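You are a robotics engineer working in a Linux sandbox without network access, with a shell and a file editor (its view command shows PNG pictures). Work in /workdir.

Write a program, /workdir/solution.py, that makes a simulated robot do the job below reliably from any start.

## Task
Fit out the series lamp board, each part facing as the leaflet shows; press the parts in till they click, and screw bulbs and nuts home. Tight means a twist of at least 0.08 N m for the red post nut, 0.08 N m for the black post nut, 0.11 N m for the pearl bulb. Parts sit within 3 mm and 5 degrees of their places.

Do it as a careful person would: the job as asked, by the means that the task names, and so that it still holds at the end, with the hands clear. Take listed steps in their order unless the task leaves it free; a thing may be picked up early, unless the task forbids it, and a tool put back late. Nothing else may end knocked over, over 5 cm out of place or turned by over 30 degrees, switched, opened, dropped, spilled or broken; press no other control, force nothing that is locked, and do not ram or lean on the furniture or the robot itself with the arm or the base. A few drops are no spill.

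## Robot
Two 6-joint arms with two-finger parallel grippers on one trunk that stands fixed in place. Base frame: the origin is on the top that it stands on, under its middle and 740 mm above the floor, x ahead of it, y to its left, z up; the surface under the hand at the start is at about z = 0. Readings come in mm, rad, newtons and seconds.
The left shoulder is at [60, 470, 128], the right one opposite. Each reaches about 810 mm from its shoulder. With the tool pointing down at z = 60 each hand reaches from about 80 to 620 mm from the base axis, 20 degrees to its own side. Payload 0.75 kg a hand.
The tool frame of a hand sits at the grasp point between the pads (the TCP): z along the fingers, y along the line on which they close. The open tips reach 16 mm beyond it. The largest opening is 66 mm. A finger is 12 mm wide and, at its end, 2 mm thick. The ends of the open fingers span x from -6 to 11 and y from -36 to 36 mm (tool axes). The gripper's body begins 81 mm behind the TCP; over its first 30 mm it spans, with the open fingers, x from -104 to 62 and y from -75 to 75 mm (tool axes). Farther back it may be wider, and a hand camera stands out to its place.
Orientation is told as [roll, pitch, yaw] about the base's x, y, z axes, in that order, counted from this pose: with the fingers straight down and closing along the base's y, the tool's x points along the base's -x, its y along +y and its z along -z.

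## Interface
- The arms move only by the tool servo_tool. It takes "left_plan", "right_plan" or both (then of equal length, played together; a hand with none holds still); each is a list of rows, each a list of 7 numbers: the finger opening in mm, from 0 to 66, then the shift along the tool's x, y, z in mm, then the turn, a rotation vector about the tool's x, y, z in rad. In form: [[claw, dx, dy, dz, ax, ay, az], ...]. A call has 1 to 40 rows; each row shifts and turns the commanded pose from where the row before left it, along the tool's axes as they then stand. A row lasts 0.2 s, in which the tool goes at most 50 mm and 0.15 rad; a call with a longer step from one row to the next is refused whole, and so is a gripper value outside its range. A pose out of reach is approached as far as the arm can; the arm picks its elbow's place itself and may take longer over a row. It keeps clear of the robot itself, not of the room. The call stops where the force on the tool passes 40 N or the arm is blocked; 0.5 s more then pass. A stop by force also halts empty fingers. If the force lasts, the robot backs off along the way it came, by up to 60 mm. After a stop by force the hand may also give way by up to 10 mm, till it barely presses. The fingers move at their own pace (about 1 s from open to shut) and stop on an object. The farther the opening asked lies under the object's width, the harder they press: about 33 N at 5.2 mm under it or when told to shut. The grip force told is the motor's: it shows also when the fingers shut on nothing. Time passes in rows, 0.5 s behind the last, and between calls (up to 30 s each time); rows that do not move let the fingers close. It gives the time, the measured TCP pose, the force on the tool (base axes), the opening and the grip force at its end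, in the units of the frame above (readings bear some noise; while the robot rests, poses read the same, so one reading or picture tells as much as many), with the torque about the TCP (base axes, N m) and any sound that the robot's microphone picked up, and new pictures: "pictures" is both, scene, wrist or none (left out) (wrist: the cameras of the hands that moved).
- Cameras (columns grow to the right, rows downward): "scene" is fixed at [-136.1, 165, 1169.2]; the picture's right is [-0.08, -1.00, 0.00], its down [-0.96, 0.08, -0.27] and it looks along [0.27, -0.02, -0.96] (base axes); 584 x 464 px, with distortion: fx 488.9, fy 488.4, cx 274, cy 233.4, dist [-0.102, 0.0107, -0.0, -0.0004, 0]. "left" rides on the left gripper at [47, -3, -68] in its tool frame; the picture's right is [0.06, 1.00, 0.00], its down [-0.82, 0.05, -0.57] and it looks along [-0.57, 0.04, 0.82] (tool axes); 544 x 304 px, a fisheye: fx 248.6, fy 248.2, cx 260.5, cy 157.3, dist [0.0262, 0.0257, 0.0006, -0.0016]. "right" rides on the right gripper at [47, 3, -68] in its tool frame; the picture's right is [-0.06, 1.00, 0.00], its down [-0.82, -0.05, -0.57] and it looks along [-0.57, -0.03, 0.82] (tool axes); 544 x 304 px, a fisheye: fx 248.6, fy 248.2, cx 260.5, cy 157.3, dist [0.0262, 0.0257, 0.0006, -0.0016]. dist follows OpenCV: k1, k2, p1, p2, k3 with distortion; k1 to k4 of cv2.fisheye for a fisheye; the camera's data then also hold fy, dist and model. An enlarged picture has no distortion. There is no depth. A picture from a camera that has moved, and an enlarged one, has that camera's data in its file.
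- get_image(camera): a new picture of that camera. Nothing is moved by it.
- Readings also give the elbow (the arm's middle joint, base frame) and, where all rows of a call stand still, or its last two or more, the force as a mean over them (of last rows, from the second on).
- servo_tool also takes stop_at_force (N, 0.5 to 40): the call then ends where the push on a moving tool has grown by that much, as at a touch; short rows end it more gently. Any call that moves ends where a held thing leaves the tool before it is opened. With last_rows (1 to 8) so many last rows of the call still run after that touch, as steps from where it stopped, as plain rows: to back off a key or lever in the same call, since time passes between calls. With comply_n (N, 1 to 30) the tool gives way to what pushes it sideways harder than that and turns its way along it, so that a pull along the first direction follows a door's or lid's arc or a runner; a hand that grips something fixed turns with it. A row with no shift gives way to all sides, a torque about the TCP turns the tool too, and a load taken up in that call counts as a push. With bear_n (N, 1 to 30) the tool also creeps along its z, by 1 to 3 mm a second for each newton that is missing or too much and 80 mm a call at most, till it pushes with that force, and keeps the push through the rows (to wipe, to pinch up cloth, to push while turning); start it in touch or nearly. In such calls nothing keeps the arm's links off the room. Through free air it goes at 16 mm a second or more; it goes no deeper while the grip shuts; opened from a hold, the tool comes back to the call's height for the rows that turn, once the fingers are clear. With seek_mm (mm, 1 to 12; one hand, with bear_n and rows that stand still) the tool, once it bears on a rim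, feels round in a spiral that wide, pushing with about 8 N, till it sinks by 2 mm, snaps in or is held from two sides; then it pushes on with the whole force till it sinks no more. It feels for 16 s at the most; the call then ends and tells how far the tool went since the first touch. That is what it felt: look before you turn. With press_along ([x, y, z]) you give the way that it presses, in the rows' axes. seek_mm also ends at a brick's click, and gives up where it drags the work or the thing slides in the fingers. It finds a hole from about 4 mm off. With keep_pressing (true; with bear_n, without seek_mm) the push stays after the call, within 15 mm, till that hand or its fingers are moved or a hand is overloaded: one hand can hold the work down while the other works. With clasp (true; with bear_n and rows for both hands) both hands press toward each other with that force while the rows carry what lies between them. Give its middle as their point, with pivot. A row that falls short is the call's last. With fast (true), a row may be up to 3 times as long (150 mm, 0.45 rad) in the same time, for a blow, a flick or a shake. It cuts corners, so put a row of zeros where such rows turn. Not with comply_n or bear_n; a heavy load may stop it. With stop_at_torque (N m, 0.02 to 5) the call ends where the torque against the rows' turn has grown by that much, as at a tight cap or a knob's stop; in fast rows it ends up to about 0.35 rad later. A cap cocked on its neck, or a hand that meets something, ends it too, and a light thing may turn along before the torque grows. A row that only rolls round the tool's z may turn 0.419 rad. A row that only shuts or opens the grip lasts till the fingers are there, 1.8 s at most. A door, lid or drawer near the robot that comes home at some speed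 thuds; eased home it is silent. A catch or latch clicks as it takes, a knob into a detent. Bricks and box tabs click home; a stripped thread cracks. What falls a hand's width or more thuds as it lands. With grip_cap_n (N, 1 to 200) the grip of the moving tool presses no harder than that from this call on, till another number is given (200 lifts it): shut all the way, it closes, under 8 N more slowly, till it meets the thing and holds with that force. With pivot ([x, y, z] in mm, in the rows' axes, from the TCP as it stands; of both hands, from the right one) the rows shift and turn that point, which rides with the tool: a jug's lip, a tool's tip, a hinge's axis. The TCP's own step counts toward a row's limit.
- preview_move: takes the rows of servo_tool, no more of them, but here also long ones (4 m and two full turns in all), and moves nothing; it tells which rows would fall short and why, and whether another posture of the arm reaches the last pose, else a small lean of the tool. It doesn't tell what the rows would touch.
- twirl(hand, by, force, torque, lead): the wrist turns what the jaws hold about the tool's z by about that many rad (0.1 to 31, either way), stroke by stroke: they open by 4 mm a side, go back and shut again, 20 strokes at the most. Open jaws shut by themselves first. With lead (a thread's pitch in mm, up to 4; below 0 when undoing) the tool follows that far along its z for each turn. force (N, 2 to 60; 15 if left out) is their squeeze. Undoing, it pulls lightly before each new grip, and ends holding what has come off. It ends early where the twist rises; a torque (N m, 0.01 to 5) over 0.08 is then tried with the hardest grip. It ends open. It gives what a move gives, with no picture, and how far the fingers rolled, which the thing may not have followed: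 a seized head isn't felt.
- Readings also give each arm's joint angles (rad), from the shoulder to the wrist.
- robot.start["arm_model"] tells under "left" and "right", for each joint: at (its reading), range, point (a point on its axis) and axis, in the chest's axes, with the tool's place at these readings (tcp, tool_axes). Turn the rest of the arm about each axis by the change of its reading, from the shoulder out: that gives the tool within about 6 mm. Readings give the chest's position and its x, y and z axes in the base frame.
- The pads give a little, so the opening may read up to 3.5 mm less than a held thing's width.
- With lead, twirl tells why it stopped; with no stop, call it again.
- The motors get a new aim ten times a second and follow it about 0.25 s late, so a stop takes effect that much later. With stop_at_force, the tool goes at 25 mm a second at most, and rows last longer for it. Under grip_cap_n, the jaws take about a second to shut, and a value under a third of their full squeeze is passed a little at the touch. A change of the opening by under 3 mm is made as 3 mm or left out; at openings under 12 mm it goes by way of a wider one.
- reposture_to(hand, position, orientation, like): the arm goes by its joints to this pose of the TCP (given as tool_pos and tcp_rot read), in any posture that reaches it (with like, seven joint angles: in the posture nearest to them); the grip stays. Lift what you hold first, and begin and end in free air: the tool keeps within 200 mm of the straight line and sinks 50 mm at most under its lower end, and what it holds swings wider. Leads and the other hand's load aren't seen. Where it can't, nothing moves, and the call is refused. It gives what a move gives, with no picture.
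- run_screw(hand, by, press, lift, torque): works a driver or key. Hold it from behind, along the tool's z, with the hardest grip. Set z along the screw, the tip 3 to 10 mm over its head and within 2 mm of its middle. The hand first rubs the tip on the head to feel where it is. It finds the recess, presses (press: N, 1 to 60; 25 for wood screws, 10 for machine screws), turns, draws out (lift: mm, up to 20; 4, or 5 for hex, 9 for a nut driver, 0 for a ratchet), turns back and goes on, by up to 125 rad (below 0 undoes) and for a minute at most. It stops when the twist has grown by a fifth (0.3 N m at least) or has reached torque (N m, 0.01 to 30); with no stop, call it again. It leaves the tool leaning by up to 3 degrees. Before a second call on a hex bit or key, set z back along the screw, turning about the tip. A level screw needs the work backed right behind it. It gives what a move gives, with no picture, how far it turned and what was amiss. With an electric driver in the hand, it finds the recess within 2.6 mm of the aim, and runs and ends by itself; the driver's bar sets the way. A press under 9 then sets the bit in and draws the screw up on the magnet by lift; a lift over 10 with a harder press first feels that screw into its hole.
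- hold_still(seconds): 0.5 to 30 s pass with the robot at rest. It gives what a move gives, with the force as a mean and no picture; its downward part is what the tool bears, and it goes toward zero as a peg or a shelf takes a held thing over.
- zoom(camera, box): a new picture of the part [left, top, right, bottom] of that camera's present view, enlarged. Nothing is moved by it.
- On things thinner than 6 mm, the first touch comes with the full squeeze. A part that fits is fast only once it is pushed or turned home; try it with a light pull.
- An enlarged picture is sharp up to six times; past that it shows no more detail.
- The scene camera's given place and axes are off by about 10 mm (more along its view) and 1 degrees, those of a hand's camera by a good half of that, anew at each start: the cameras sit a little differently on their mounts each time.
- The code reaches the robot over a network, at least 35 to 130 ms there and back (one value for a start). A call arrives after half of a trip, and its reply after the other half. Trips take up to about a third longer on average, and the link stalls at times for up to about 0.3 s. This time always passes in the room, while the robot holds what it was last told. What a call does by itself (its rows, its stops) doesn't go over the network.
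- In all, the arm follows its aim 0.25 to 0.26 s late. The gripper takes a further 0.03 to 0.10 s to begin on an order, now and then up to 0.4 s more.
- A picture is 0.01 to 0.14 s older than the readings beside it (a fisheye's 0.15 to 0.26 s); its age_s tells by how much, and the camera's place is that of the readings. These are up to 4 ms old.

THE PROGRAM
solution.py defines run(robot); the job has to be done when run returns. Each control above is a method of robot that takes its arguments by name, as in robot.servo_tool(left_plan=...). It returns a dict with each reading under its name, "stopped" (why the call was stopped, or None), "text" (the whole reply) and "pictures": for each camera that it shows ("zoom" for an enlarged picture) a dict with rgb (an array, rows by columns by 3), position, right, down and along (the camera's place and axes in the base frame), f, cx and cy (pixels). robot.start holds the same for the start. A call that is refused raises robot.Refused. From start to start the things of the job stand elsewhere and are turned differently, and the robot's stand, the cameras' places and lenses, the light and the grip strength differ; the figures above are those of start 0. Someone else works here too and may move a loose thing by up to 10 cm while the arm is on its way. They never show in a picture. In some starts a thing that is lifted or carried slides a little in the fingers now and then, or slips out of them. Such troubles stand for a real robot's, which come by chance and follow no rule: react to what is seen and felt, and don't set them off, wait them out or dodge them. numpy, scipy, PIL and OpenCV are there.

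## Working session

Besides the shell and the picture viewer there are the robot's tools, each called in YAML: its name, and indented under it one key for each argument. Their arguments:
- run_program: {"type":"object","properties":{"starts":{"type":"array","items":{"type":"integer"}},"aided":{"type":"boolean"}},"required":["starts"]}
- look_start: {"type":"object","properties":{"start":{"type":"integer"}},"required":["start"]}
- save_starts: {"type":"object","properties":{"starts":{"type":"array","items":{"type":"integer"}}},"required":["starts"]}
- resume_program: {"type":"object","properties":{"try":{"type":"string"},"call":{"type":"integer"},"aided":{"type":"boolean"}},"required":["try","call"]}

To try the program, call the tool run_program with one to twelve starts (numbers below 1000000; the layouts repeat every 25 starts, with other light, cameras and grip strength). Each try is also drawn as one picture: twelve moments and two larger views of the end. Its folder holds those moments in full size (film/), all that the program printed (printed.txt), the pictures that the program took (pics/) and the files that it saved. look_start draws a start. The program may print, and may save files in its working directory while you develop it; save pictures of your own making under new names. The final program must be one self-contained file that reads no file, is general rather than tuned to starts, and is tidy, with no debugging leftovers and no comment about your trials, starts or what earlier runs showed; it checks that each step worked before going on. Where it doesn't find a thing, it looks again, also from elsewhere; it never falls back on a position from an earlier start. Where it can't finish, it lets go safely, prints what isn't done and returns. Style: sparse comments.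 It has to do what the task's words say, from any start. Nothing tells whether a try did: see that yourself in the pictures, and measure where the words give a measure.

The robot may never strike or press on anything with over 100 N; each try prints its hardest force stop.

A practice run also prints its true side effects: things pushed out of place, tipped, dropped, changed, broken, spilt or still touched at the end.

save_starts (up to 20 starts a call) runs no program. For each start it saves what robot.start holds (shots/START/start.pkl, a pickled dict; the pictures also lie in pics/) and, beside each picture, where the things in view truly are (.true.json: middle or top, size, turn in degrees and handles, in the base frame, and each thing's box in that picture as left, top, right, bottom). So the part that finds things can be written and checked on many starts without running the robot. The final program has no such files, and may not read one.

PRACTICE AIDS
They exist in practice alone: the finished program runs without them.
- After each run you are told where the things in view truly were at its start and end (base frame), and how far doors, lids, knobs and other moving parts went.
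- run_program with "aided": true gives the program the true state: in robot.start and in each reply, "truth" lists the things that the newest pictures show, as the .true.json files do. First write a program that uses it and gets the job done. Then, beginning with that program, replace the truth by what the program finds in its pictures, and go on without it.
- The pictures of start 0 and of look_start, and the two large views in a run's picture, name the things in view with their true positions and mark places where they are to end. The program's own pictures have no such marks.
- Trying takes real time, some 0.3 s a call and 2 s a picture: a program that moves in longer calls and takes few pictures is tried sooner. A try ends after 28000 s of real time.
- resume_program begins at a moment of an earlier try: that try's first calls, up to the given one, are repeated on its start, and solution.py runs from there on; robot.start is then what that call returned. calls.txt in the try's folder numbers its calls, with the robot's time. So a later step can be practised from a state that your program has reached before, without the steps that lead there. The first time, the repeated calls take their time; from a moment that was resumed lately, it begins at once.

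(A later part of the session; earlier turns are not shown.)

```bash
cd /workdir; cat src/l_work.py
```

```text
# ---------------------------------------------------------------- the job

class Load:
    """A part in a hand, with its pose H in the tool's axes."""

    def __init__(self, kind, route, H):
        self.kind, self.route, self.H = kind, route, H
        self.arm, self.grasp = route.arm, route.grasp
        self.width, self.tries, self.origin, self.place = self.arm.opening, 0, self.T, None
        self.shape = kind.whole if route.purpose == "rescue" else kind.shape

    @property
    def T(self):
        return self.arm.tool @ self.H

    @property
    def points(self):
        return apply(self.H, self.kind.whole.points[::8])

    @property
    def aim(self):
        """The point of the tool that has to be placed, and the turn that may remain."""
        return self.H[:3, 3], min(0.018, 1.2 / self.kind.size[0])

    @property
    def slid(self):
        off = self.grasp.T @ self.H
        return off[2, 3] < -3 or norm(off[:2, 3]) > 4 or tilt_of(off) > 0.07

    @property
    def lost(self):
        return self.arm.opening < self.width - max(5.0, 0.2 * self.width)


class Fitter(Scout):
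    """Picks the parts up and fits them to the board."""

    def __init__(self, robot):
        super().__init__(robot)
        self.undone = {}

    # ---- choosing

    def offers(self, things, place):
        """The ways to bring one of the things nearer to its place, each with that thing; the best come first."""
        room = self.room
        things = [thing for thing in things if not thing.standing] or things
        if things[0].standing:
            endings = room.endings(things[0].kind, place)
            if not endings:
                return
            offers = [(thing, route) for thing in things for route in room.direct_routes(thing, endings)[:6]]
            offers.sort(key=lambda offer: offer[1].cost)
            while offers and offers[0][1].cost < endings[0].cost + 110:
                yield offers.pop(0)
            for thing in things:
                offers += [(thing, route) for route in room.relay_routes(thing, endings)[:6]]
                offers.sort(key=lambda offer: offer[1].cost + 60 * (offer[1].purpose == "relay"))
                while offers:
                    yield offers.pop(0)
        for thing in things:
            yield from ((thing, route) for route in room.rescue_routes(thing))

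    def choose(self, kind, place):
        """The part to take next for a place, and the way to carry it."""
        room = self.room
        for turned in (0.0, 0.9, -0.9):
            if not any(thing.kind is kind for thing in room.things):
                self.survey([kind], turned)
        left = sum((kind, spot) not in room.fitted for spot in kind.places)
        things = sorted((thing for thing in room.things if thing.kind is kind), key=lambda thing: -thing.quality)[:left]
        if not things:
            raise Defeat("it is nowhere to be seen")
        for thing, route in self.offers(things, place):
            arm, T = route.arm, thing.T @ route.grasp.T
            near_self = gap(apply(T, hand_points(route.grasp.opening)), room.own_blocks(), 32.0) < 32
            self.make_way(arm)
            if not near_self or arm.can_go(shift(z=160) @ T, arm.raised(T, 50), T):
                dbg("  route", arm.name, route.purpose, route.goal[:2, 3], route.cost, "lean", route.grasp.lean,
                    "w", route.grasp.width, "d", route.grasp.depth, "at", thing.T[:2, 3], yaw_of(thing.T) * 57.3,
                    "end tilt", np.degrees(np.arccos(min(route.goal[2, 2], 1))), tilt_of(route.goal @ route.grasp.T))
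                return thing, route
        room.things = [thing for thing in room.things if thing.kind is not kind]
        raise Setback("there is no way to bring it to its place")

    # ---- picking up

    def recognise(self, arm, thing):
        """Looks from above whether a thing is still about where it was, and what stands round it."""
        view = arm.look(around(thing.middle, 40 + thing.kind.size.max() / 2))
        seen = identify(view, arm.camera, levels(view, arm.camera), self.fixed_shapes(arm), [(thing.kind, thing.T)], 16)
        n = keep("part", view, kind=thing.kind.name, cam=arm.camera, P=thing.T, T=seen and seen.fit.T, op=arm.opening,
                 mount=arm.calibration.mount(), board=self.room.board, leaflet=self.room.leaflet)
        dbg("    part", n, *((seen.quality, seen.fit.score, deg(untwist(inv(thing.T) @ seen.T))) if seen else ()))
        glaring = seen and thing.kind.hue == "dark" and seen.fit.score > 0.42
        if not (seen and (seen.quality > 0.3 or glaring) and abs(seen.T[2, 3]) < 10):
            self.room.things.remove(thing)
            self.note_things(arm, view)
            self.search(thing.middle, (400.0,))
            raise Setback("it isn't where it was")
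        thing.T, thing.quality = levelled(seen.T, 0.0), 1.0
        self.note_things(arm, view)
        return levelled(seen.T)

    def home_in(self, thing, route):
        """Brings the open hand just over a thing; gives its pose as the hand sees it from there."""
        room, arm, grasp, kind = self.room, route.arm, route.grasp, thing.kind
        P, usual = thing.T, route.purpose != "rescue"
        over = apply(P, kind.whole.points)[:, 2].max() - apply(P @ grasp.T, TIP)[2]
        arm.claw = grasp.opening
        if usual:
            length = np.ptp(apply(inv(grasp.T), kind.corners)[:, 0])
            self.travel(arm, arm.raised(P @ grasp.T, over + 40 + 0.3 * length) @ shift(x=max(0.0, length / 2 - 20)))
            P = self.recognise(arm, thing)
            if room.rate(arm, thing.T @ grasp.T, grasp.opening, room.blocks(thing), room.own_blocks(), least=1.0) == np.inf:
                raise Setback("it needs another grasp")
            arm.move(arm.raised(P @ grasp.T, over + 10), rest=2)
            shape, spread = kind.shape, [2, 2, 3, 0.005, 0.005, 0.04 if kind.period else 0.001]
        else:
            self.travel(arm, arm.raised(P @ grasp.T, over + 14))
            shape, spread = kind.whole, [3, 3, 3, 0.03, 0.03, 0.03]
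        view = arm.look(apply(P, kind.middle + (kind.corners - kind.middle) * (1.15 if usual else 1.5)))
        fit = find_pose(view, shape, inv(arm.camera) @ P, np.array(spread), (0.04 if usual else 0.08) * view.f[0],
                        self.fixed_shapes(arm), None if kind is BULB else "table", kind.middle)
        n = keep("near", view, kind=kind.name, cam=arm.camera, P=P, T=fit.T, op=arm.opening, mount=arm.calibration.mount())
        dbg("    near", n, fit.score, deg(untwist(inv(P) @ arm.camera @ fit.T)))
        if fit.score < (0.3 if usual else 0.22):
            raise Setback("it has been moved")
        seen = arm.camera @ fit.T
        return levelled(seen) if usual else shift(*apply(seen, kind.middle) - thing.middle) @ P

    def pick(self, thing, route):
        arm, grasp, kind = route.arm, route.grasp, thing.kind
        P = self.home_in(thing, route)
        for rise in (0.0, 2.5):
            T = shift(z=rise) @ P @ grasp.T
            arm.move(T, 12.0)
            if norm(arm.settle(T, 0.9, 1.2, 3)) > 6:
                raise Setback("the hand doesn't get down to it")
            H = inv(arm.tool) @ P
            arm.grip(0)
            dbg("    grip", arm.opening, grasp.width, arm.reply[arm.name + "_grasp_force"])
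            excess = arm.opening - grasp.width
            if -4 - 0.25 * max(grasp.depth, 8) < excess < (11 if route.purpose == "rescue" else 1.2):
                break
            arm.grip(max(grasp.opening, arm.opening + 8))
            if rise or not 0 < excess < 12:
                raise Setback("the fingers didn't close on it squarely")
        H[1, 3] -= (H @ grasp.T)[1, 3]
        self.room.things.remove(thing)
        self.load = Load(kind, route, H)

    def fetch(self, kind, place):
        """Picks up a part; a grasp that fails is liked less, and a fallen part that eludes it is doubted."""
        room, (thing, route) = self.room, self.choose(kind, place)
        try:
            self.pick(thing, route)
        except Setback:
            route.grasp.cost += 20
            if route.purpose == "rescue":
                room.shunned.append(thing.T @ route.grasp.T)
                room.things.remove(thing)
                if len(room.shunned) % 3:
                    self.hints.append(thing)
                else:
                    self.mistaken.append(thing.middle)
                self.search(thing.middle)
            raise

    # ---- carrying

    def carry(self, goal):
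        """Takes the load to a pose; tells whether it can be seen how it lies in the fingers."""
        load = self.load
        load.tries += 1
        self.travel(load.arm, goal @ inv(load.H))
        return self.sight_load()

    def sight_load(self):
        load, arm, kind = self.load, self.load.arm, self.load.kind
        if load.lost:
            raise Setback("it has slipped out")
        view, mount = arm.look(apply(load.T, kind.corners * 1.25)), arm.calibration.mount()
        pinch, others, yaw = pose(TIP - 5 * UP), self.fixed_shapes(arm), 0.04 if kind.period else 0.001
        about, prior = (inv(load.H) @ pinch)[:3, 3], inv(mount) @ load.H
        fit = find_pose(view, load.shape, prior, np.array([1.5, 1.5, 1.5, 0.007, 0.007, yaw]), 0.04 * view.f[0], others, None, about)
        first = fit.score
        for k, (slide, tilt) in enumerate(((0, 0), (5, 0), (5, 0.17), (5, -0.17), (0, 0.17), (0, -0.17), (10, 0), (-10, 0))):
            if k == 0 or fit.score < 0.5:
                guess = inv(mount) @ pinch @ twist([0, 0, slide, 0, tilt, 0]) @ inv(pinch) @ load.H
                other = find_pose(view, load.shape, guess, np.array([2.5, 2.5, 3, 0.04, 0.04, yaw]), 0.07 * view.f[0],
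                                  others, None, about)
                fit = other if other.score > fit.score + 0.04 else fit
        n = keep("held", view, kind=kind.name, cam=arm.camera, H=load.H, T=fit.T, op=arm.opening, mount=mount,
                 board=self.room.board, fitted=[(k.name, p) for k, p in self.room.fitted])
        dbg("    held", n, first, fit.score, deg(untwist(inv(pinch) @ mount @ fit.T @ inv(load.H) @ pinch)))
        if fit.score > 0.3:
            load.H = mount @ fit.T
        return fit.score > 0.3

    def release(self, play=10.0):
        load, arm = self.load, self.load.arm
        if arm.claw < load.width:
            arm.relax()
            arm.grip(load.width + play)

    def let_go(self, play=10.0):
        arm = self.load.arm
        self.release(play)
        self.load = None
        arm.move(arm.raised(arm.tool, 40), 15.0)

    def put_down(self, goal):
        load, arm, kind = self.load, self.load.arm, self.load.kind
        self.carry(shift(z=25) @ goal)
        T = goal @ inv(load.H)
        if stoop(T) == np.inf or arm.stretch(T) > FULL_STRETCH:
            T = goal @ load.grasp.T
        T = shift(z=-kind.lowest(T @ load.H)) @ T
        arm.move(shift(z=9) @ T, 8.0)
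        arm.lower(shift(z=1) @ T, 9, apply(load.H, kind.middle))
        P = load.T
        dbg("    down", P[:3, 3], kind.lowest(P), np.degrees(np.arccos(min(P[2, 2], 1))))
        dbg_look(arm)
        self.let_go(24)
        dbg_look(arm)
        if load.route.purpose == "rescue":
            self.search(apply(P, kind.middle), (215.0, 400.0))
        else:
            self.room.things.append(Thing(kind, levelled(P, 0.0)))

    def put_aside(self):
        """Stands the load on the nearest free spot that suits the hand, or else where it was taken from."""
        room, load, arm = self.room, self.load, self.load.arm
        blocks, own = room.blocks(), room.own_blocks()
        for spot in room.free_spots(Thing(load.kind, load.T), [arm])[:80]:
            goals = [load.kind.lying(turn(UP * yaw) @ load.route.goal[:3, :3], *spot, 0) for yaw in np.arange(12) * np.pi / 6]
            goals = [Q for Q in goals if gap(apply(Q, load.kind.shape.points[::6]), blocks + own, 15.0) >= 15]
            costs = [room.rate(arm, Q @ inv(load.H), min(66, round(load.width) + 10), blocks, own, -9, 8) for Q in goals]
            if min(costs, default=np.inf) < 40:
                return self.put_down(goals[np.argmin(costs)])
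        self.put_down(load.origin)

    # ---- fitting

    def local_board(self, arm):
        """The board's pose as this hand sees it from where it is."""
        room = self.room
        fit, about = self.sight_board(arm, 16, [4, 4, 4, 0.015, 0.015, 0.02])
        if fit.score < (0.5 if self.load.tries == 1 else 0.33):
            self.follow_board()
            raise Setback("the board isn't where it was")
        seen = arm.camera @ fit.T
        drift = untwist(inv(room.board @ pose(about)) @ seen @ pose(about))
        if norm(drift[:2]) > 2.5 or abs(drift[5]) > 0.012:
            room.board = room.board @ pose(about) @ flat(*drift[[0, 1, 5]]) @ pose(-about)
        return seen

    def offer(self, place):
        """Brings the load just over its place; gives the place's pose as the hand sees it."""
        load, arm, kind = self.load, self.load.arm, self.load.kind
        cost, goal = self.room.rate_place(arm, kind, place, inv(load.grasp.T), load.grasp.width)
        if cost == np.inf:
            load.tries = np.inf
            raise Setback("this grasp doesn't suit its place any more")
        local = flat(*place, yaw_of(inv(self.room.board) @ goal))
        if not self.carry(self.room.board @ local @ shift(z=kind.entry + 18)):
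            raise Setback("it can't be seen how it lies in the fingers")
        load.place = local
        site = self.local_board(arm) @ local
        T = site @ shift(z=kind.entry + kind.hover) @ inv(load.H)
        arm.move(shift(z=7) @ T, 8.0)
        arm.lower(T, 0, *load.aim)
        arm.settle(T, 0.7, 2.5, 3, *load.aim)
        dbg("    offered", deg(untwist(inv(site) @ load.T)))
        return site

    def height_at(self, site):
        dbg("      at", deg(untwist(inv(site) @ self.load.T)))
        return (inv(site) @ self.load.T)[2, 3]

    def has_entered(self, site):
        return self.load.arm.clicked or self.height_at(site) < (self.load.kind.entry + self.load.kind.rest) / 2

    def back_off(self, site, why):
        load = self.load
        load.arm.move(shift(z=load.kind.entry + 18 - self.height_at(site)) @ load.arm.tool, 8.0)
        raise Setback(why)

    def sink(self, site, force):
        """Lets the load down into its place, feeling round where it stands on the rim."""
        load, arm, kind = self.load, self.load.arm, self.load.kind
        arm.clicked = False
        arm.lower(site @ shift(z=kind.entry) @ inv(load.H), kind.entry - kind.rest, *load.aim)
        for options in ({}, {"seek_mm": 3}):
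            if not self.has_entered(site):
                arm.bear(force, **options)
        if not self.has_entered(site):
            self.back_off(site, "it doesn't go in")

    def review(self, site, anew=False):
        """Looks how the load stands in its place, and takes a square hold of it if it has slid."""
        load, arm = self.load, self.load.arm
        arm.relax()
        self.sight_load()
        seen = inv(site) @ load.T
        if arm.clicked:
            return
        if not self.has_entered(site) or tilt_of(seen) > 0.2:
            self.back_off(site, "it doesn't go in")
        if load.slid or anew:
            P = site @ flat(0, 0, yaw_of(seen) if load.kind.round else 0, seen[2, 3])
            arm.grip(load.grasp.width + 9)
            arm.move(P @ load.grasp.T, 5.0)
            arm.settle(P @ load.grasp.T, 1.0, 1.5, 3)
            load.H = inv(arm.tool) @ P
            arm.grip(0)
            dbg("      REGRIP", arm.opening)
            if load.lost:
                raise Setback("it has slipped out")

    def press(self, site):
        """Presses the load in till it has clicked, and stays in when the fingers open."""
        load, arm, kind = self.load, self.load.arm, self.load.kind
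        self.sink(site, 8)
        for attempt, force in enumerate((24, 30, 30)):
            if not arm.clicked and (attempt or load.slid or kind.round):
                self.review(site, attempt > 1)
                askew = yaw_of(inv(site) @ load.T)
                if kind.round and abs(askew) > 0.02 and not arm.clicked:
                    arm.spin(askew, rest=1)
            if not arm.clicked:
                arm.bear(force)
                self.height_at(site)
            if arm.clicked:
                self.release()
                if arm.clicked:
                    return True
                dbg("      POPPED")
                arm.grip(0)
        arm.relax()
        if not arm.clicked:
            self.back_off(site, "it doesn't click")
        return True

    def screw(self, site):
        """Turns the load home in strokes, slowly toward the end of its thread; tells whether it got tight."""
        load, arm, kind = self.load, self.load.arm, self.load.kind
        pitch, turns, tight = kind.thread
        self.sink(site, 5)
        if load.slid:
            self.review(site)
        arm.bear(5)
        arm.relax()
        bottom, T, trim = self.height_at(site), arm.tool, np.zeros(3)
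        left, stalls = 2 * np.pi * turns, 0
        dbg("      ENGAGED", yaw_of(load.T) * 57.3, "board", yaw_of(site @ inv(load.place)) * 57.3)
        while left > -4 * np.pi and stalls < 6:
            start, quick, halted = arm.roll, left > 1.9, False
            angle = min(2.85 - start, left - 1.5 if quick else 0.95)
            if angle > 0.3:
                step, limit = (0.41, 0.25) if quick else (0.1, 1.25 * tight)
                reply = arm.spin(angle, step, shift(*trim) @ T, pitch, stop_at_torque=limit)
                rolled = arm.roll - start
                left, bottom = left - rolled, max(bottom - pitch * rolled / (2 * np.pi), kind.seat)
                T = shift(z=-pitch * rolled / (2 * np.pi)) @ T
                halted = bool(reply["stopped"]) or load.lost or (left < 0 and norm(arm.miss(T)[0][:2]) > 3.5)
                dbg("      turned", rolled, "left", left, (T - arm.tool)[:3, 3], arm.opening, reply[arm.name + "_ft_torque"][2], said(reply))
            stalls += halted
            if halted and arm.roll < 2.6 and (left < 1.0 or stalls > 2) and not load.lost and self.snug(tight):
                return True
            if halted or arm.roll > 2.4:
                arm.grip(load.grasp.width + 9)
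                if halted and left < 1.0:
                    fit, _ = self.sight_board(arm, 16, [4, 4, 4, 0.015, 0.015, 0.02])
                    site = arm.camera @ fit.T @ load.place if fit.score > 0.45 else site
                T = site @ shift(z=bottom) @ load.grasp.T
                arm.spin(-2.85 - arm.roll, T=shift(*trim) @ T)
                miss, _ = arm.miss(T)
                trim += 0.6 * np.clip(miss, -4, 4)
                dbg("      back", miss)
                with suppress(Setback):
                    arm.settle(rolled_like(T, arm.tool), 2.0 if left > 1.9 else 1.3, 2.5, 3, TIP, 0.06)
                arm.grip(0)
                dbg("      shut", arm.opening, arm.miss(T)[0])
        return False

    def snug(self, tight):
        """Gives the load a last bit of a turn, till it resists hard or the fingers slip; tells whether it is tight."""
        arm, twists, lasting = self.load.arm, [0.0] * 3, 0.0
        while len(twists) < 19 and arm.roll < 2.97:
            twists.append(-arm.read[:3, 2] @ arm.spin(0.03, rest=2)[arm.name + "_ft_torque"] - ROLL_FRICTION)
            dbg("      snug", twists[-1])
            lasting = max(lasting, np.mean(twists[-4:]))
            if np.mean(twists[-2:]) > tight + 0.1 or twists[-1] > 0.28:
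                return True
            if lasting > tight + 0.03 and np.mean(twists[-2:]) < lasting - 0.045:
                break
        return lasting > tight + 0.03

    def advance(self, kind, place):
        """Takes the next step toward having a part of this kind in its place."""
        load = self.load
        if load is None:
            self.fetch(kind, place)
        elif load.lost:
            dbg("  LOST at", load.T[:3, 3], self.robot.n)
            dbg_look(load.arm)
            self.load = None
            self.search(load.T[:3, 3])
        elif load.tries >= 3:
            load.grasp.cost += 25
            self.put_aside()
        elif load.route.purpose != "fit":
            self.put_down(load.route.goal)
        else:
            home = (self.screw if kind.thread else self.press)(self.offer(place))
            self.room.add_fitted(kind, place)
            if not home:
                self.undone[kind, place] = "it doesn't get tight"
            self.let_go()

    def persist(self, step, done, tries):
        """Repeats a step, whatever goes wrong in it, till its aim is reached; tells whether it is."""
        for _ in range(tries):
            if done():
                break
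            try:
                step()
            except (Setback, self.robot.Refused, ValueError, cv2.error) as setback:
                dbg("  SETBACK", setback, dbg_trace(setback))
        return done()

    def fit_part(self, kind, place):
        self.sought, self.hints, self.mistaken, self.room.shunned = kind, [], [], []
        self.undone.pop((kind, place), None)
        try:
            if kind is COVER and any(other in STEPS[0] for other, _ in self.undone):
                raise Defeat("a module is missing under it")
            if not self.persist(lambda: self.advance(kind, place), lambda: (kind, place) in self.room.fitted, 40):
                raise Defeat("it fails again and again")
        except Defeat as defeat:
            dbg("  DEFEAT", defeat)
            self.undone[kind, place] = str(defeat)
        self.persist(self.put_aside, lambda: not self.load or self.load.lost, 3)
        self.load = None

    def fit_all(self):
        """Fits the parts in the leaflet's order; those that fail get a second turn at the end."""
        for kind, place in 2 * [(kind, place) for kind in KINDS for place in kind.places]:
            if (kind, place) not in self.room.fitted and dbg_wanted(self, kind, place):
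                self.fit_part(kind, place)

    def work(self):
        if self.persist(self.get_bearings, lambda: self.has_bearings, 3):
            dbg_checkpoint(self, "survey")
            self.persist(lambda: self.survey(KINDS), lambda: not self.lacking(KINDS), 2)
            self.fit_all()
        else:
            print("Nothing is done: the board is nowhere to be seen.")
        self.persist(lambda: self.make_way(None), lambda: self.working is None, 3)
        for (kind, place), why in self.undone.items():
            print(f"Not done: the {kind.name} at {place} on the board: {why}.")


def run(robot):
    Fitter(robot).work()
```

```bash
cd /workdir; grep -n "bulb" runs/033_start38/dbg.txt | head -20; echo; awk '/bulb \(-70/{f=1} f' runs/033_start38/dbg.txt | cut -c1-200 | grep -v "snug" | head -80
```

```text
17:    seen bulb 0.81 [ 373.1  -551.38    0.  ] 121.66 tilt 0.00
18:    seen bulb 0.85 [ 217.87 -517.78    0.  ] 118.80 tilt 0.00
19:    seen bulb 0.92 [ 194.06 -279.58    0.  ] 165.99 tilt 0.00
508:== bulb (-70, 63) call 561 clock 957.20
622:== bulb (-140, 63) call 698 clock 1148.60
676:== bulb (0, 63) call 765 clock 1285.40

== bulb (-70, 63) call 561 clock 957.20
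  route right fit [413.26   6.23] 100.12 lean 0 w 44 d 26 at [ 194.06 -279.58] 165.99 end tilt 0.00 0.00
    part 103 0.82 0.82 [-0.17  0.2   0.7   0.32 -0.37  0.  ]
    near 105 0.90 [-0.56 -0.37  0.11  0.06 -0.01 -0.  ]
      settled 2 [0.17 0.6  0.16]
    grip 36.50 44 32.80
    held 106 0.63 0.63 [ 1.22  0.19  0.46  0.16 -0.84  0.  ]
    board 107 0.70 1002 [-0.99  1.27  0.1  -0.24 -0.15 -0.08]
        lower [-2.41 -1.92 -9.52] True
        lower [-1.38 -0.76 -1.32] False
        lower [ 0.34  0.49 11.28] True
      settled 3 [  0.25  -0.63 -11.42]
    offered [ 0.5  -0.44 90.42 -4.65  0.83  0.09]
        lower [ -1.55  -2.17 -21.62] True
        lower [-0.58 -0.55 -9.69] False
        lower [-0.48 -0.32 -9.22] True
        lower [ -2.31  -1.16 -16.41] True
        lower [-1.03 -0.72 -7.98] False
        lower [-0.27 -0.06 -5.21] False
        lower [-0.3  -0.21 -0.85] False
      at [-0.23 -0.35 66.36 -3.53  0.71 -0.15]
      at [-0.23 -0.35 66.36 -3.53  0.71 -0.15]
      at [-0.23 -0.35 66.36 -3.53  0.71 -0.15]
      bear 5 [12.4, 19.5, 9.5] clock: 1002.1 | stops so far: 3, the hardest at 48 N
      at [-0.18 -0.92 66.08 -4.17  0.79 -0.13]
      ENGAGED 157.34 board -90.02
      turned 0.67 left 15.03 [ 0.19 -0.17  0.39] 36.20 -0.09 clock: 1004.9 | stops so far: 3, the hardest at 48 N | stopped in row 4 (right hand): the torque grew by the amount asked; the commanded po
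      back [-0.5  -0.17 -8.64]
      settled 3 [ 0.12  0.01 10.03]
      shut 33.60 [-0.58  1.23  9.89]
      turned 0.04 left 15.00 [-0.82  1.67 10.38] 33.60 -0.05 clock: 1015.4 | stops so far: 3, the hardest at 48 N | stopped in row 3 (right hand): the torque grew by the amount asked; the commanded po
      back [-0.36  1.71  8.89]
      settled 1 [ 1.44 -0.51  0.76]
      shut 36.20 [-0.43  1.64  1.49]
      turned 4.89 left 10.11 [0.03 2.4  2.49] 35.80 0.00 clock: 1024.7 | stops so far: 3, the hardest at 48 N | stopped in row 15 (right hand): the torque grew by the amount asked; the commanded pose 
      back [-0.41 -1.21 -3.56]
      settled 3 [ 0.67  0.67 11.84]
      shut 33.00 [-0.62  1.65 11.46]
      turned 0.40 left 9.71 [-0.83  2.28 11.58] 32.60 0.00 clock: 1057.6 | stops so far: 3, the hardest at 48 N | stopped in row 3 (right hand): the torque grew by the amount asked; the commanded pose
      back [ 0.77  1.38 11.93]
      settled 3 [ 0.1  -0.47 -2.  ]
      shut 37.10 [-2.6   1.22 -1.68]
      turned 1.34 left 8.37 [-1.92  3.11 -1.25] 36.80 -0.07 clock: 1088.8 | stops so far: 3, the hardest at 48 N | stopped in row 6 (right hand): the torque grew by the amount asked; the commanded pos
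      back [-0.17 -0.13 -1.04]
      settled 0 [-0.17 -0.13 -1.04]
      shut 37.40 [-2.6   0.94 -1.22]
      turned 1.42 left 6.95 [-1.83  3.21 -0.98] 37.40 -0.04 clock: 1116.8 | stops so far: 3, the hardest at 48 N | stopped in row 7 (right hand): the torque grew by the amount asked; the commanded pos
      back [-0.08 -0.89  4.89]
      settled 2 [ 0.61  0.39 -1.01]
      shut 37.40 [-1.69  1.88 -1.37]
== bulb (-140, 63) call 698 clock 1148.60
      preview every row is in reach
  route right relay [160.  20.] 62.13 lean 0.20 w 44 d 14 at [ 217.87 -517.78] 118.80 end tilt 0.00 0.20
    part 108 0.79 0.79 [ 2.28 -0.11  0.22 -0.03 -0.29 -0.  ]
    near 110 0.88 [-0.1   0.2  -0.23 -0.04  0.02 -0.  ]
      settled 0 [-0.43  0.25  0.54]
    grip 40.60 44 32.70
    held 111 0.72 0.72 [-0.59  0.27 -0.31 -0.1   0.06 -0.02]
        lower [  0.39  -0.19 -16.66] False
        lower [  0.19   1.16 -12.58] False
        lower [ -0.53  -0.48 -12.31] False
        lower [ -0.34  -0.24 -10.62] False
        lower [ -0.45  -0.37 -10.1 ] False
        lower [ -0.46  -0.75 -10.06] True
    down [160.56  21.5    2.06] 1.84 1.16
        look 112
        look 113
      preview every row is in reach
  route left fit [413.17  76.23] 0.19 lean 0 w 44 d 14 at [160.56  21.5 ] -120.06 end tilt 0.00 0.00
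    part 114 0.68 0.68 [-0.24  0.15  1.82  0.04  0.02 -0.  ]
    near 116 0.86 [ 0.08 -0.05 -0.14 -0.03  0.01  0.  ]
      settled 2 [-0.03  0.34  0.27]
    grip 39.40 44 33.10
    held 117 0.61 0.61 [ 0.07  0.38  1.41 -0.36 -0.21 -0.  ]
    board 118 0.59 575 [ 2.21  1.9   0.33  0.05  0.2  -0.31]
        lower [-0.03 -0.84 -0.2 ] False
      settled 1 [ 0.03 -0.4   0.1 ]
    offered [-0.4  -0.03 78.9  -0.56  0.45  0.13]
        lower [ -0.74   0.88 -12.89] False
        lower [-0.19  0.48 -7.99] False
```

```bash
cd /workdir; cat src/g_arm.py
```

```text
# ---------------------------------------------------------------- moving an arm

TIP = np.array([0.0, 0.0, 16.0])
FULL_STRETCH = 602.0
ROLL_FRICTION = 0.04


class Setback(Exception):
    """A step didn't work and has to be begun anew."""


class Defeat(Exception):
    """A step can't be done."""


def upright(p, yaw):
    """The tool pointing down at p; at yaw 0 its camera is on the robot's side."""
    return pose(p, turn((0, 0, yaw)) @ DOWN_AXES)


def rolled_like(T, other):
    return T @ flat(0, 0, yaw_of(inv(T) @ other))


def between(A, B, t):
    return pose(A[:3, 3] + t * (B[:3, 3] - A[:3, 3]), A[:3, :3] @ turn(t * rotvec(inv(A) @ B)))


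class Eye:
    """A camera whose place in the room is `self.camera`."""

    def __init__(self, robot, name):
        self.robot, self.name = robot, name
        self.lens = View(robot.start["pictures"][name])

    def look(self, points=None, widest=150):
        """A new picture, enlarged round the given points of the room."""
        if points is None:
            reply = self.robot.get_image(camera=self.name)
        else:
            uv = self.lens.project(apply(inv(self.camera), points))
            lo, hi = np.maximum(uv.min(0), 0), np.minimum(uv.max(0), self.lens.size)
            half = float(np.clip((hi - lo).max() / 2, 45, widest))
            middle = np.clip((lo + hi) / 2, half, self.lens.size - half)
            reply = self.robot.zoom(camera=self.name, box=[int(v) for v in np.r_[middle - half, middle + half]])
        return View(next(iter(reply["pictures"].values())))

    def in_the_way(self):
        return []


class Arm(Eye):
    """Poses given to an arm are true ones. Its commands lead each joint by what friction and weight take."""

    def __init__(self, robot, side):
        super().__init__(robot, side)
        self.chain, self.clicked = Chain(side), False
        self.take(robot.start)
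        self.calibration = Calibration(self.chain, inv(self.read) @ self.lens.told)
        self.claw, self.aim, self.knows_fingers = 66.0, None, False
        self.sight_fingers(self.lens)

    def take(self, reply):
        self.reply = reply
        rot = Rotation.from_euler("xyz", reply[self.name + "_tcp_rot"]).as_matrix() @ DOWN_AXES
        self.read = pose(reply[self.name + "_tool_pos"], rot)
        self.q = self.chain.inverse(self.read)
        self.opening = reply[self.name + "_opening"]
        for sound in re.findall("snap|click|pop", str(reply.get("heard"))):
            self.clicked = sound != "pop"
        dbg_heard(reply)

    def rest_at(self, aim):
        self.aim, self.heading, self.bias, self.moved = aim, np.zeros(6), np.zeros(6), np.zeros(6, bool)

    def relax(self):
        """Commands the very pose that is read, so that the arm stops pushing."""
        position, orientation, like = (self.reply[self.name + key] for key in ("_tool_pos", "_tcp_rot", "_joint angles"))
        self.rest_at(self.read)
        try:
            self.take(self.robot.reposture_to(hand=self.name, position=position, orientation=orientation, like=like))
        except self.robot.Refused as refusal:
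            dbg("      relax refused", refusal)

    @property
    def tool(self):
        return self.calibration.tool(self.q)

    @property
    def camera(self):
        return self.tool @ self.calibration.mount()

    @property
    def shoulder(self):
        return apply(self.calibration.base(), self.chain.shoulder)

    def stretch(self, T):
        """The wrist's distance from the shoulder."""
        return norm(apply(T, -HAND * UP) - self.shoulder)

    def within_reach(self, T, limit=FULL_STRETCH, point=TIP):
        """T, leaning about a point of the tool as far as the arm's length asks for."""
        tip = apply(T, point)
        axis = unit(np.cross(tip - self.shoulder, UP))
        for _ in range(6):
            excess = self.stretch(T) - limit
            if excess < 0.2:
                break
            T = pose(tip) @ pose(rot=turn(axis * min(excess / 190, 0.2))) @ pose(-tip) @ T
        return T

    def joints(self, T):
        return self.calibration.joints(self.within_reach(T))

    def near_foot(self, T):
        return norm((T[:3, 3] - self.shoulder)[:2]) < 175

    def raised(self, T, height):
        """T, higher by so much: straight up, but along the fingers near the arm's own foot."""
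        return shift(*height * (T[:3, 2] / T[2, 2] if self.near_foot(T) else UP)) @ T

    def friction(self, q):
        """How far each joint trails a command that moves on, and how far its load bends it."""
        load = gravity_torques(self.chain.frames(q))
        band = np.array([0.003, 0.0065 + 0.0019 * abs(load[0]), 0.0075, 0.003, 0.003, 0.003])
        return band, np.r_[0, 0.0028 * load[0], 0.0015 * load[1], 0, 0, 0]

    def rows(self, start, poses, longest=(48.0, 0.145)):
        rows = []
        for goal in poses:
            step = untwist(inv(start) @ goal)
            n = int(max(norm(step[:3]) / longest[0], norm(step[3:]) / longest[1])) + 1
            way = [between(start, goal, i / n) for i in range(n + 1)]
            rows += [[self.claw] + untwist(inv(a) @ b).tolist() for a, b in zip(way, way[1:])]
            start = goal
        return rows

    def still(self, count):
        return [[self.claw, 0, 0, 0, 0, 0, 0]] * count

    def call(self, rows, **options):
        self.take(self.robot.servo_tool(**{self.name + "_plan": rows}, **options))
        return self.reply

    def follow(self, way, rest=1, takeup=1.0):
        """Goes through the joint angles in `way`, taking up each joint's slack where it turns round."""
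        if self.aim is None:
            self.relax()
        start = at = self.q
        band, sag = self.friction(start)
        lead = self.chain.inverse(self.aim) - start + sag
        heading = np.where(self.moved, self.heading, np.clip((lead - self.bias) / band, -1, 1))
        bias, commands = lead - heading * band, []
        for q in way:
            pull = np.clip((q - at) / 0.002, -1, 1)
            heading = heading + takeup * np.abs(pull) * (np.sign(pull) - heading)
            bias = bias * np.exp(-np.abs(q - at).max() / 0.3)
            band, sag = self.friction(q)
            commands.append(self.chain.forward(q + heading * band - sag + bias))
            at = q
        rows = self.rows(self.aim, commands) + self.still(rest)
        self.aim = commands[-1]
        for i in range(0, len(rows), 40):
            reply = self.call(rows[i:i + 40])
            if reply["stopped"] or "out of reach" in reply["text"]:
                dbg("      HALT", said(reply))
                self.relax()
                if reply["stopped"]:
                    raise Setback(reply["stopped"])
                return
        self.heading, self.bias, self.moved = heading, bias, np.abs(self.q - start) > 0.008
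        track(self, start, way, heading, rest, len(rows))

    def line(self, T, step=30.0, start=None):
        start = self.tool if start is None else start
        d = untwist(inv(start) @ T)
        n = int(max(norm(d[:3]) / step, norm(d[3:]) / 0.12)) + 1
        return [self.joints(between(start, T, (i + 1) / n)) for i in range(n)]

    def move(self, T, step=30.0, rest=1):
        self.follow(self.line(T, step), rest)

    def miss(self, T, point=TIP, askance=0.018):
        """How far the tool's `point` is from where it would be with the tool at T, and whether the tool is askew."""
        T, tool = self.within_reach(T, point=point), self.tool
        return apply(T, point) - apply(tool, point), norm(rotvec(inv(T) @ tool)) > askance

    def settle(self, T, tolerance, height, tries, *aim):
        """Nudges the tool to T; gives the miss."""
        for k in range(tries + 1):
            miss, askew = self.miss(T, *aim)
            if k == tries or (norm(miss[:2]) < tolerance and abs(miss[2]) < height and not askew):
                dbg("      settled", k, miss)
                return miss
            self.follow([self.joints(T if askew else shift(*miss) @ self.tool)], takeup=0.6)

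    def lower(self, T, beyond, *aim):
        """Goes down to T in short steps, each mending the miss of the last, and on `beyond` unless it is borne."""
        step, stuck, T = 2.8, 0, shift(z=-beyond) @ T
        miss, askew = self.miss(T, *aim)
        while miss[2] < -1.2 and stuck < (2 if miss[2] > -beyond - 2.5 else 5):
            before, rest = miss[2], shift(z=max(-miss[2] - step, 0))
            self.follow([self.joints(rest @ (T if askew else shift(*miss) @ self.tool))], takeup=0.6)
            miss, askew = self.miss(T, *aim)
            stuck = stuck + 1 if miss[2] - before < 0.7 else 0
            dbg("        lower", miss, askew)

    def can_go(self, *poses):
        """Asks the robot whether the arm gets through these poses without meeting itself."""
        if self.aim is None:
            self.relax()
        q, way = self.chain.inverse(self.aim), []
        for T in poses:
            goal = self.joints(T)
            n = int(np.abs(goal - q).max() / 0.6) + 1
            way += [self.chain.forward(q + (goal - q) * (i + 1) / n) for i in range(n)]
            q = goal
        try:
            reply = self.robot.preview_move(**{self.name + "_plan": self.rows(self.aim, way, (1000.0, 3.0))})
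        except self.robot.Refused:
            return True
        dbg("      preview", reply["text"][:150])
        return "meet" not in reply["text"]

    def grip(self, opening):
        self.claw = float(np.clip(opening, 0, 66))
        self.call(self.still(1))

    def bear(self, force, rows=8, **options):
        """Presses straight down."""
        self.aim = None
        reply = self.call(self.still(rows), bear_n=force, press_along=(-self.tool[2, :3]).tolist(), **options)
        dbg("      bear", force, reply[self.name + "_force"], said(reply))

    @property
    def roll(self):
        """The last joint's angle, clockwise as the hand looks."""
        return self.chain.sign * self.q[5]

    def spin(self, angle, step=0.41, T=None, lead=0.0, rest=0, **options):
        """Rolls the hand on a thread of pitch `lead`; with T, it first floats there amid the joints' slack."""
        rows, n = [], int(abs(angle) / step) + 1
        if T is not None:
            q = np.r_[self.joints(T)[:5], self.chain.inverse(self.aim)[5]]
            goal = self.chain.forward(q - self.friction(q)[1])
            rows = self.rows(self.aim, [goal])
            self.rest_at(goal)
        roll = np.array([0, 0, lead / (2 * np.pi), 0, 0, 1]) * angle
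        reply = self.call(rows + [[self.claw] + (roll / n).tolist()] * n + self.still(rest), **options)
        self.rest_at(self.aim @ twist(roll))
        if reply["stopped"]:
            self.relax()
        return reply

    def sight_fingers(self, view):
        """Learns the camera's place on the hand from the fingers in a picture."""
        (fingers, T), = self.in_the_way()
        fit = max((find_pose(view, fingers, shift(z=depth) @ T, np.array([4] * 3 + [0.005] * 3), 28, about=TIP)
                   for depth in (0, -7, 7, -14, 14)), key=lambda fit: fit.score)
        dbg("fingers", fit.score, deg(untwist(inv(T) @ fit.T)))
        if fit.score > 0.72:
            self.calibration.add(None, np.eye(4), fit, TIP, [0.3, 0.15, 0.3, 0.01, 0.005, 0.005])
            self.knows_fingers = True

    def look(self, points=None, widest=150):
        view = super().look(points, widest)
        self.q = self.chain.inverse(view.told @ inv(self.calibration.told_mount))
        return view

    def in_the_way(self):
        return [(Shape(finger_solids(self.opening), 0.7), inv(self.calibration.mount()))]
```

```bash
cd /workdir; cat src/j_plan.py
```

```text
# ---------------------------------------------------------------- choosing grasps and ways

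class Grasp:
    """The tool's pose T in a part's axes, leaning about the line on which the fingers close."""

    def __init__(self, T, width, depth, lean, cost, play=16):
        self.T, self.width, self.depth, self.lean, self.cost = T, width, depth, lean, cost
        self.opening = min(66.0, round(width + play))


def leaning(lean):
    return turn((0, lean, 0)) @ DOWN_AXES


@lru_cache
def grasps_of(kind):
    """The grasps from above of an upright part."""
    grasps = []
    for turned, width, height, depth in kind.grips:
        for lean in (0, 0.2, -0.2, 0.4, -0.4):
            rise = 0.0 if kind is BULB else max(0.0, depth * (np.cos(lean) - 1) + 5 * abs(np.sin(lean)))
            T = flat(0, 0, turned, height + rise) @ pose(rot=leaning(lean)) @ shift(0 if kind.thread else -2, 0, depth - TIP[2])
            grasps.append(Grasp(T, width, depth, lean, 60 * abs(lean) + 1.2 * max(depth - 14, 0)))
    return grasps


def pinches(thing, outward):
    """The nearly level lines on which the fingers may close on a thing as it lies: point, direction and width."""
    kind, rot = thing.kind, thing.T[:3, :3]
    _, width, height, _ = kind.grips[0]
    point, side = apply(thing.T, UP * height), np.cross(UP, rot[:, 2])
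    if not kind.round:
        lines = [(point, rot @ (-np.sin(turned), np.cos(turned), 0), width) for turned, width, _, _ in kind.grips]
    elif norm(side) < 0.2:
        lines = [(point, turn(UP * k * np.pi / 8) @ np.cross(UP, outward), width) for k in range(16)]
    else:
        swings = (0, 0.3, -0.3, 0.6, -0.6) if kind is BULB else (0,)
        lines = [(point, s * turn(UP * swing) @ unit(side), width) for swing in swings for s in (1, -1)]
    lines += [(thing.middle, s * rot[:, 2], kind.size[2]) for s in (1, -1) if kind is not BULB]
    return [line for line in lines if abs(line[1][2]) < 0.45]


def grasps_as_it_lies(thing, outward):
    depth, grasps = thing.kind.grips[0][3], []
    for point, line, width in pinches(thing, outward):
        x, tips = unit(np.cross(line, UP)), hand_points(round(width + 8))
        slack = 3.0 if thing.kind.round else np.clip(np.ptp(apply(thing.T, thing.kind.corners) @ x) / 2 - 11, 3, 25)
        for slide, lean in product((0, slack, -slack), np.arange(-9, 10) * 0.1):
            T = pose(point + slide * x, np.c_[x, line, np.cross(x, line)] @ leaning(lean)) @ shift(-2, 0, depth - TIP[2])
            rise = max(0.0, thing.floor + 2 - apply(T, tips[tips[:, 2] > 0])[:, 2].min())
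            if rise < 5:
                G, cost = inv(thing.T) @ shift(z=rise) @ T, 30 * lean ** 2 + 4 * rise + 60 * abs(line[2]) + 25 * bool(slide)
                grasps += [Grasp(G, width, depth, lean, cost, 20), Grasp(G, width, depth, lean, cost + 25, 9)]
    return grasps


def ways_down(thing, grasp):
    """The turns in which a thing so held may be let go, each with its cost: upright, halfway there, or as it lay."""
    kind, up = thing.kind, grasp.T[2, :3]
    ways = [(0 if thing.standing else 550, thing.T[:3, :3])]
    if abs(up[1]) < 0.6 and not thing.standing:
        erect = np.arctan2(up[0], -up[2])
        leans = [(120 * abs(share), erect + share * kind.tipping) for share in np.linspace(-0.6, 0.6, 9)]
        if thing.T[2, 2] < -0.6:
            leans += [(200 + 600 * more, erect + s * (1.3 + more)) for s in (1, -1) for more in np.arange(9) * 0.05]
        for cost, lean in leans:
            if abs(wrap(lean)) < (0.95 if cost < 200 else 1.15):
                rot = turn((np.arcsin(up[1]), 0, 0)) @ leaning(lean) @ grasp.T[:3, :3].T
                ways.append((cost + 30 * wrap(lean) ** 2 + 100 * abs(up[1]), rot))
    return ways


class Route:
    """One carry: an arm, its grasp, and the part's pose at the end; its purpose is to fit, relay or rescue the part."""

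    def __init__(self, cost, arm, grasp, goal, purpose):
        self.cost, self.arm, self.grasp, self.goal, self.purpose = cost, arm, grasp, goal, purpose


class Room:
    """What is known to stand where."""

    def __init__(self, arms):
        self.arms = arms
        self.board = self.leaflet = None
        self.things, self.fitted, self.shunned = [], [], []
        self.solids = board_solids()
        self.shape = Shape(self.solids, 2.0, bears=True)

    def add_fitted(self, kind, place):
        self.fitted.append((kind, place))
        self.solids += [s.moved(flat(*place, 0, kind.seat)) for s in kind.shape.solids]
        self.shape = Shape(self.solids, 2.0, bears=True)

    def blocks(self, without=None):
        """All obstacles but the robot itself; the board's body comes first."""
        blocks = [] if self.board is None else blocks_of(self.solids, self.board)
        if self.leaflet is not None:
            blocks += [Block(self.leaflet @ twist([0, 0, 0, 0, np.pi / 6, 0]) @ shift(z=150), (4, 214, 152)),
                       Block(self.leaflet @ shift(100, 0, 40), (80, 214, 40))]
        return blocks + [thing.block() for thing in self.things if thing is not without]

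    def is_table(self, p):
        """Whether a point lies over the open table."""
        x, y, _ = (np.inf,) * 3 if self.leaflet is None else apply(inv(self.leaflet), p)
        return x < -22 or abs(y) > 215

    @property
    def mast(self):
        return np.mean([arm.shoulder for arm in self.arms], 0) - (60, 0, 0)

    def own_blocks(self):
        feet = [post(arm.shoulder, radius, height) for arm in self.arms for radius, height in ((100, 70), (60, 170))]
        return feet + [post(self.mast, 52, 70), post(self.mast, 28, 900)]

    def rate(self, arm, T, opening, blocks, own, ground=0.0, least=3.0, ample=14.0):
        """The cost of standing at T: infinite where the arm can't, or where the hand would touch something."""
        stretch = arm.stretch(T)
        if stretch > FULL_STRETCH - 2:
            return np.inf
        points = apply(T, hand_points(opening))
        if points[:, 2].min() < ground + 0.5:
            return np.inf
        clear = gap(points, blocks, ample)
        if clear < least:
            return np.inf
        q = arm.calibration.joints(T)
        margin = np.minimum(q - JOINT_RANGE[:, 0], JOINT_RANGE[:, 1] - q).min()
        clear_of_self = gap(points, own, 26.0)
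        if margin < 0.16 or q[4] < 0.25 or clear_of_self < 4:
            return np.inf
        if clear_of_self < 26 or arm.near_foot(T):
            clear_of_self = min([clear_of_self] + [foot_gap(arm, arm.raised(T, h)) - 13 for h in (0, 35)])
        if clear_of_self < (4 if least > 0 else -5):
            return np.inf
        return (60 * (1 - clear / ample) ** 2 + 0.15 * (26 - clear_of_self) ** 2 + 0.025 * max(stretch - 560, 0) ** 2
                + 1.5 * abs(q[5]))

    def rate_place(self, arm, kind, place, H, width):
        """The cost of holding a part at its place, with its pose H in the tool's axes, and that pose of the part."""
        own, blocks = self.own_blocks(), self.blocks()[1:]
        best = (np.inf, None)
        for yaw in np.arange(0, 6.28, kind.period or np.pi / 8):
            S = self.board @ flat(*place, yaw, kind.seat)
            T = S @ inv(H)
            excess = arm.stretch(shift(z=kind.entry - kind.seat) @ T) - FULL_STRETCH
            if excess < (20 if kind.thread else 1):
                T = arm.within_reach(T, FULL_STRETCH - 3) if kind.thread else T
                cost = self.rate(arm, T, min(width + 8, 66.0), blocks, own, TOP, 0.3, 5.0)
                best = min(best, (cost + max(excess + 12, 0) + 5 * max(excess, 0), S), key=lambda entry: entry[0])
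        return best

    def endings(self, kind, place):
        """The routes that end at a place of the board, cheapest first, without their beginnings."""
        routes, known = [], {}
        for arm in self.arms:
            for grasp in grasps_of(kind):
                if kind.thread and grasp.lean:
                    continue
                key = (arm, grasp.depth if kind.thread else grasp)
                if key not in known:
                    known[key] = grasp, self.rate_place(arm, kind, place, inv(grasp.T), grasp.width)
                first, (cost, S) = known[key]
                if cost < np.inf:
                    routes.append(Route(cost + grasp.cost, arm, grasp, S @ first.T @ inv(grasp.T), "fit"))
        return sorted(routes, key=lambda route: route.cost)

    def direct_routes(self, thing, endings):
        blocks, own, routes = self.blocks(thing), self.own_blocks(), []
        for end in endings:
            T = thing.T @ end.grasp.T
            cost = self.rate(end.arm, T, end.grasp.opening, blocks, own)
            if cost < np.inf:
                spin = abs(end.arm.joints(T)[5] - end.arm.joints(end.goal @ end.grasp.T)[5])
                routes.append(Route(cost + end.cost + spin, end.arm, end.grasp, end.goal, "fit"))
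        return sorted(routes, key=lambda route: route.cost)

    def free_spots(self, thing, arms):
        """Empty spots of the table, the handiest for all the given arms first."""
        x, y = np.meshgrid(np.arange(0, 480, 20.0), np.arange(-500, 501, 20.0))
        spots = np.c_[x.ravel(), y.ravel(), np.full(x.size, 8.0)]
        clear = np.min([block.distance(spots) for block in self.blocks(thing) + self.own_blocks()], 0)
        clear -= thing.kind.size[:2].min() / 2
        reach = np.array([np.linalg.norm(spots[:, :2] - arm.shoulder[:2], axis=1) for arm in arms])
        cost = (np.maximum(reach.max(0) - 540, 0) + np.maximum(260 - reach.min(0), 0) + 1.5 * np.maximum(55 - clear, 0)
                + 0.03 * np.linalg.norm(spots[:, :2] - thing.T[:2, 3], axis=1))
        return [spots[k, :2] for k in np.argsort(cost) if clear[k] > 18 and reach[:, k].max() < 680]

    def relay_routes(self, thing, endings):
        """Routes that stand the thing on the table, where one of the endings can take it up."""
        kind, blocks, own = thing.kind, self.blocks(thing), self.own_blocks()
        beginnings = [(self.rate(arm, thing.T @ grasp.T, grasp.opening, blocks, own) + grasp.cost, arm, grasp)
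                      for arm in self.arms for grasp in grasps_of(kind)]
        beginnings = sorted((b for b in beginnings if b[0] < np.inf), key=lambda b: b[0])
        routes = []
        for first in self.arms:
            for second in self.arms:
                begins = [b for b in beginnings if b[1] is first][:14]
                ends = [end for end in endings if end.arm is second][:16]
                if not begins or not ends:
                    continue
                for k, spot in enumerate(self.free_spots(thing, (first, second))[:60]):
                    if k >= 8 and min((r.cost for r in routes), default=np.inf) < begins[0][0] + ends[0].cost + 20 + k:
                        break
                    for yaw in np.arange(12) * np.pi / 6:
                        Q = flat(*spot, yaw)
                        if gap(apply(Q, kind.shape.points[::6]), blocks + own, 15.0) < 15:
                            continue
                        a, grasp = self.cheapest(first, Q, [(b[0], b[2]) for b in begins], blocks, own)
                        if a < np.inf:
                            b, _ = self.cheapest(second, Q, [(end.cost, end.grasp) for end in ends], blocks, own)
                            if b < np.inf:
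                                routes.append(Route(a + b, first, grasp, Q, "relay"))
        return sorted(routes, key=lambda route: route.cost)

    def rescue_routes(self, thing):
        """Routes that take a thing up, however it lies, and set it down on a roomy spot, upright if that can be."""
        kind, blocks, own, floor = thing.kind, self.blocks(thing), self.own_blocks(), thing.floor
        plans, routes = [], []
        for arm in self.arms:
            for grasp in grasps_as_it_lies(thing, unit((thing.middle - arm.shoulder) * (1, 1, 0))):
                T = thing.T @ grasp.T
                cost = grasp.cost + stoop(T)
                cost += 60 * sum(norm((inv(T) @ other)[:3, :3] - np.eye(3)) < 0.4 for other in self.shunned)
                if cost < np.inf:
                    cost += self.rate(arm, T, grasp.opening, blocks[bool(floor):], own, floor - 1, -1.5, 8.0)
                for more, rot in ways_down(thing, grasp) if cost < np.inf else ():
                    plans.append((cost + more + stoop(kind.lying(rot, 0, 0, 0) @ grasp.T), arm, grasp, rot))
        spots = {arm: self.free_spots(thing, [arm])[:60:3] for arm in self.arms}
        for cost, arm, grasp, rot in sorted((plan for plan in plans if plan[0] < np.inf), key=lambda plan: plan[0])[:40]:
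            goals = (kind.lying(turn(UP * yaw) @ rot, *spot, 0) for spot in spots[arm] for yaw in np.arange(12) * np.pi / 6)
            for Q in goals:
                more = self.rate(arm, Q @ grasp.T, min(66.0, grasp.opening + 8), blocks, own, -3, 8.0)
                if more < 12 and gap(apply(Q, kind.whole.points[::6]), blocks + own, 20.0) >= 20:
                    routes.append(Route(cost + more, arm, grasp, Q, "rescue"))
                    break
            if len(routes) >= 8:
                break
        return sorted(routes, key=lambda route: route.cost)

    def cheapest(self, arm, P, offers, blocks, own):
        """The least of the offers (cost, grasp), sorted by cost, with the cost of that grasp at P added."""
        best = (np.inf, None)
        for cost, grasp in offers:
            if cost >= best[0]:
                break
            total = cost + self.rate(arm, P @ grasp.T, grasp.opening, blocks, own, least=8.0)
            best = min(best, (total, grasp), key=lambda entry: entry[0])
        return best

    def crossing(self, arm, goal, load=None):
        """Joint angles that lead up, across and down to `goal`; `load` holds points of what is carried."""
        points = hand_points(max(round(arm.opening), round(arm.claw)))
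        points = points if load is None else np.r_[points, load]
        blocks, start, best = self.blocks(), arm.tool, (-np.inf, None)
        own = self.own_blocks()
        pace = 1.0 if load is None else 0.55
        for floor, draw in ((100, 0), (100, 70), (125, 0), (150, 0), (150, 70), (150, 150), (200, 0), (200, 150), (270, 150)):
            lifted = [arm.raised(T, max(0, floor - apply(T, points)[:, 2].min())) for T in (start, goal)]
            a, b = (arm.joints(T) for T in lifted)
            middle = arm.calibration.tool((a + b) / 2)
            inward = -draw * unit((middle[:3, 3] - arm.shoulder) * (1, 1, 0))
            bulge = arm.joints(shift(*inward) @ middle) - (a + b) / 2
            n = int(max(np.abs(b - a).max() / 0.125, np.abs(b - a)[:3].sum() / (0.1 * pace))) + 2
            steps = np.cumsum(np.r_[0.5, np.ones(n - 2), 0.5]) / (n - 1)
            across = [a + t * (b - a) + np.sin(np.pi * t) * bulge * (draw > 0) for t in steps]
            swept = [apply(arm.calibration.tool(q), points) for q in across]
            ends = min(gap(swept[0], own, 24.0), gap(swept[-1], own, 24.0))
            clear = min(min(gap(p, blocks, 24.0), gap(p, own, 24.0) - ends + 24, p[:, 2].min() - 58) for p in swept)
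            if clear > best[0]:
                best = (clear, arm.line(lifted[0], 40 * pace) + across + arm.line(goal, 20.0, lifted[1]))
            if clear >= 20:
                break
        dbg("      crossing", floor, draw, best[0], len(best[1]))
        return best[1]
```

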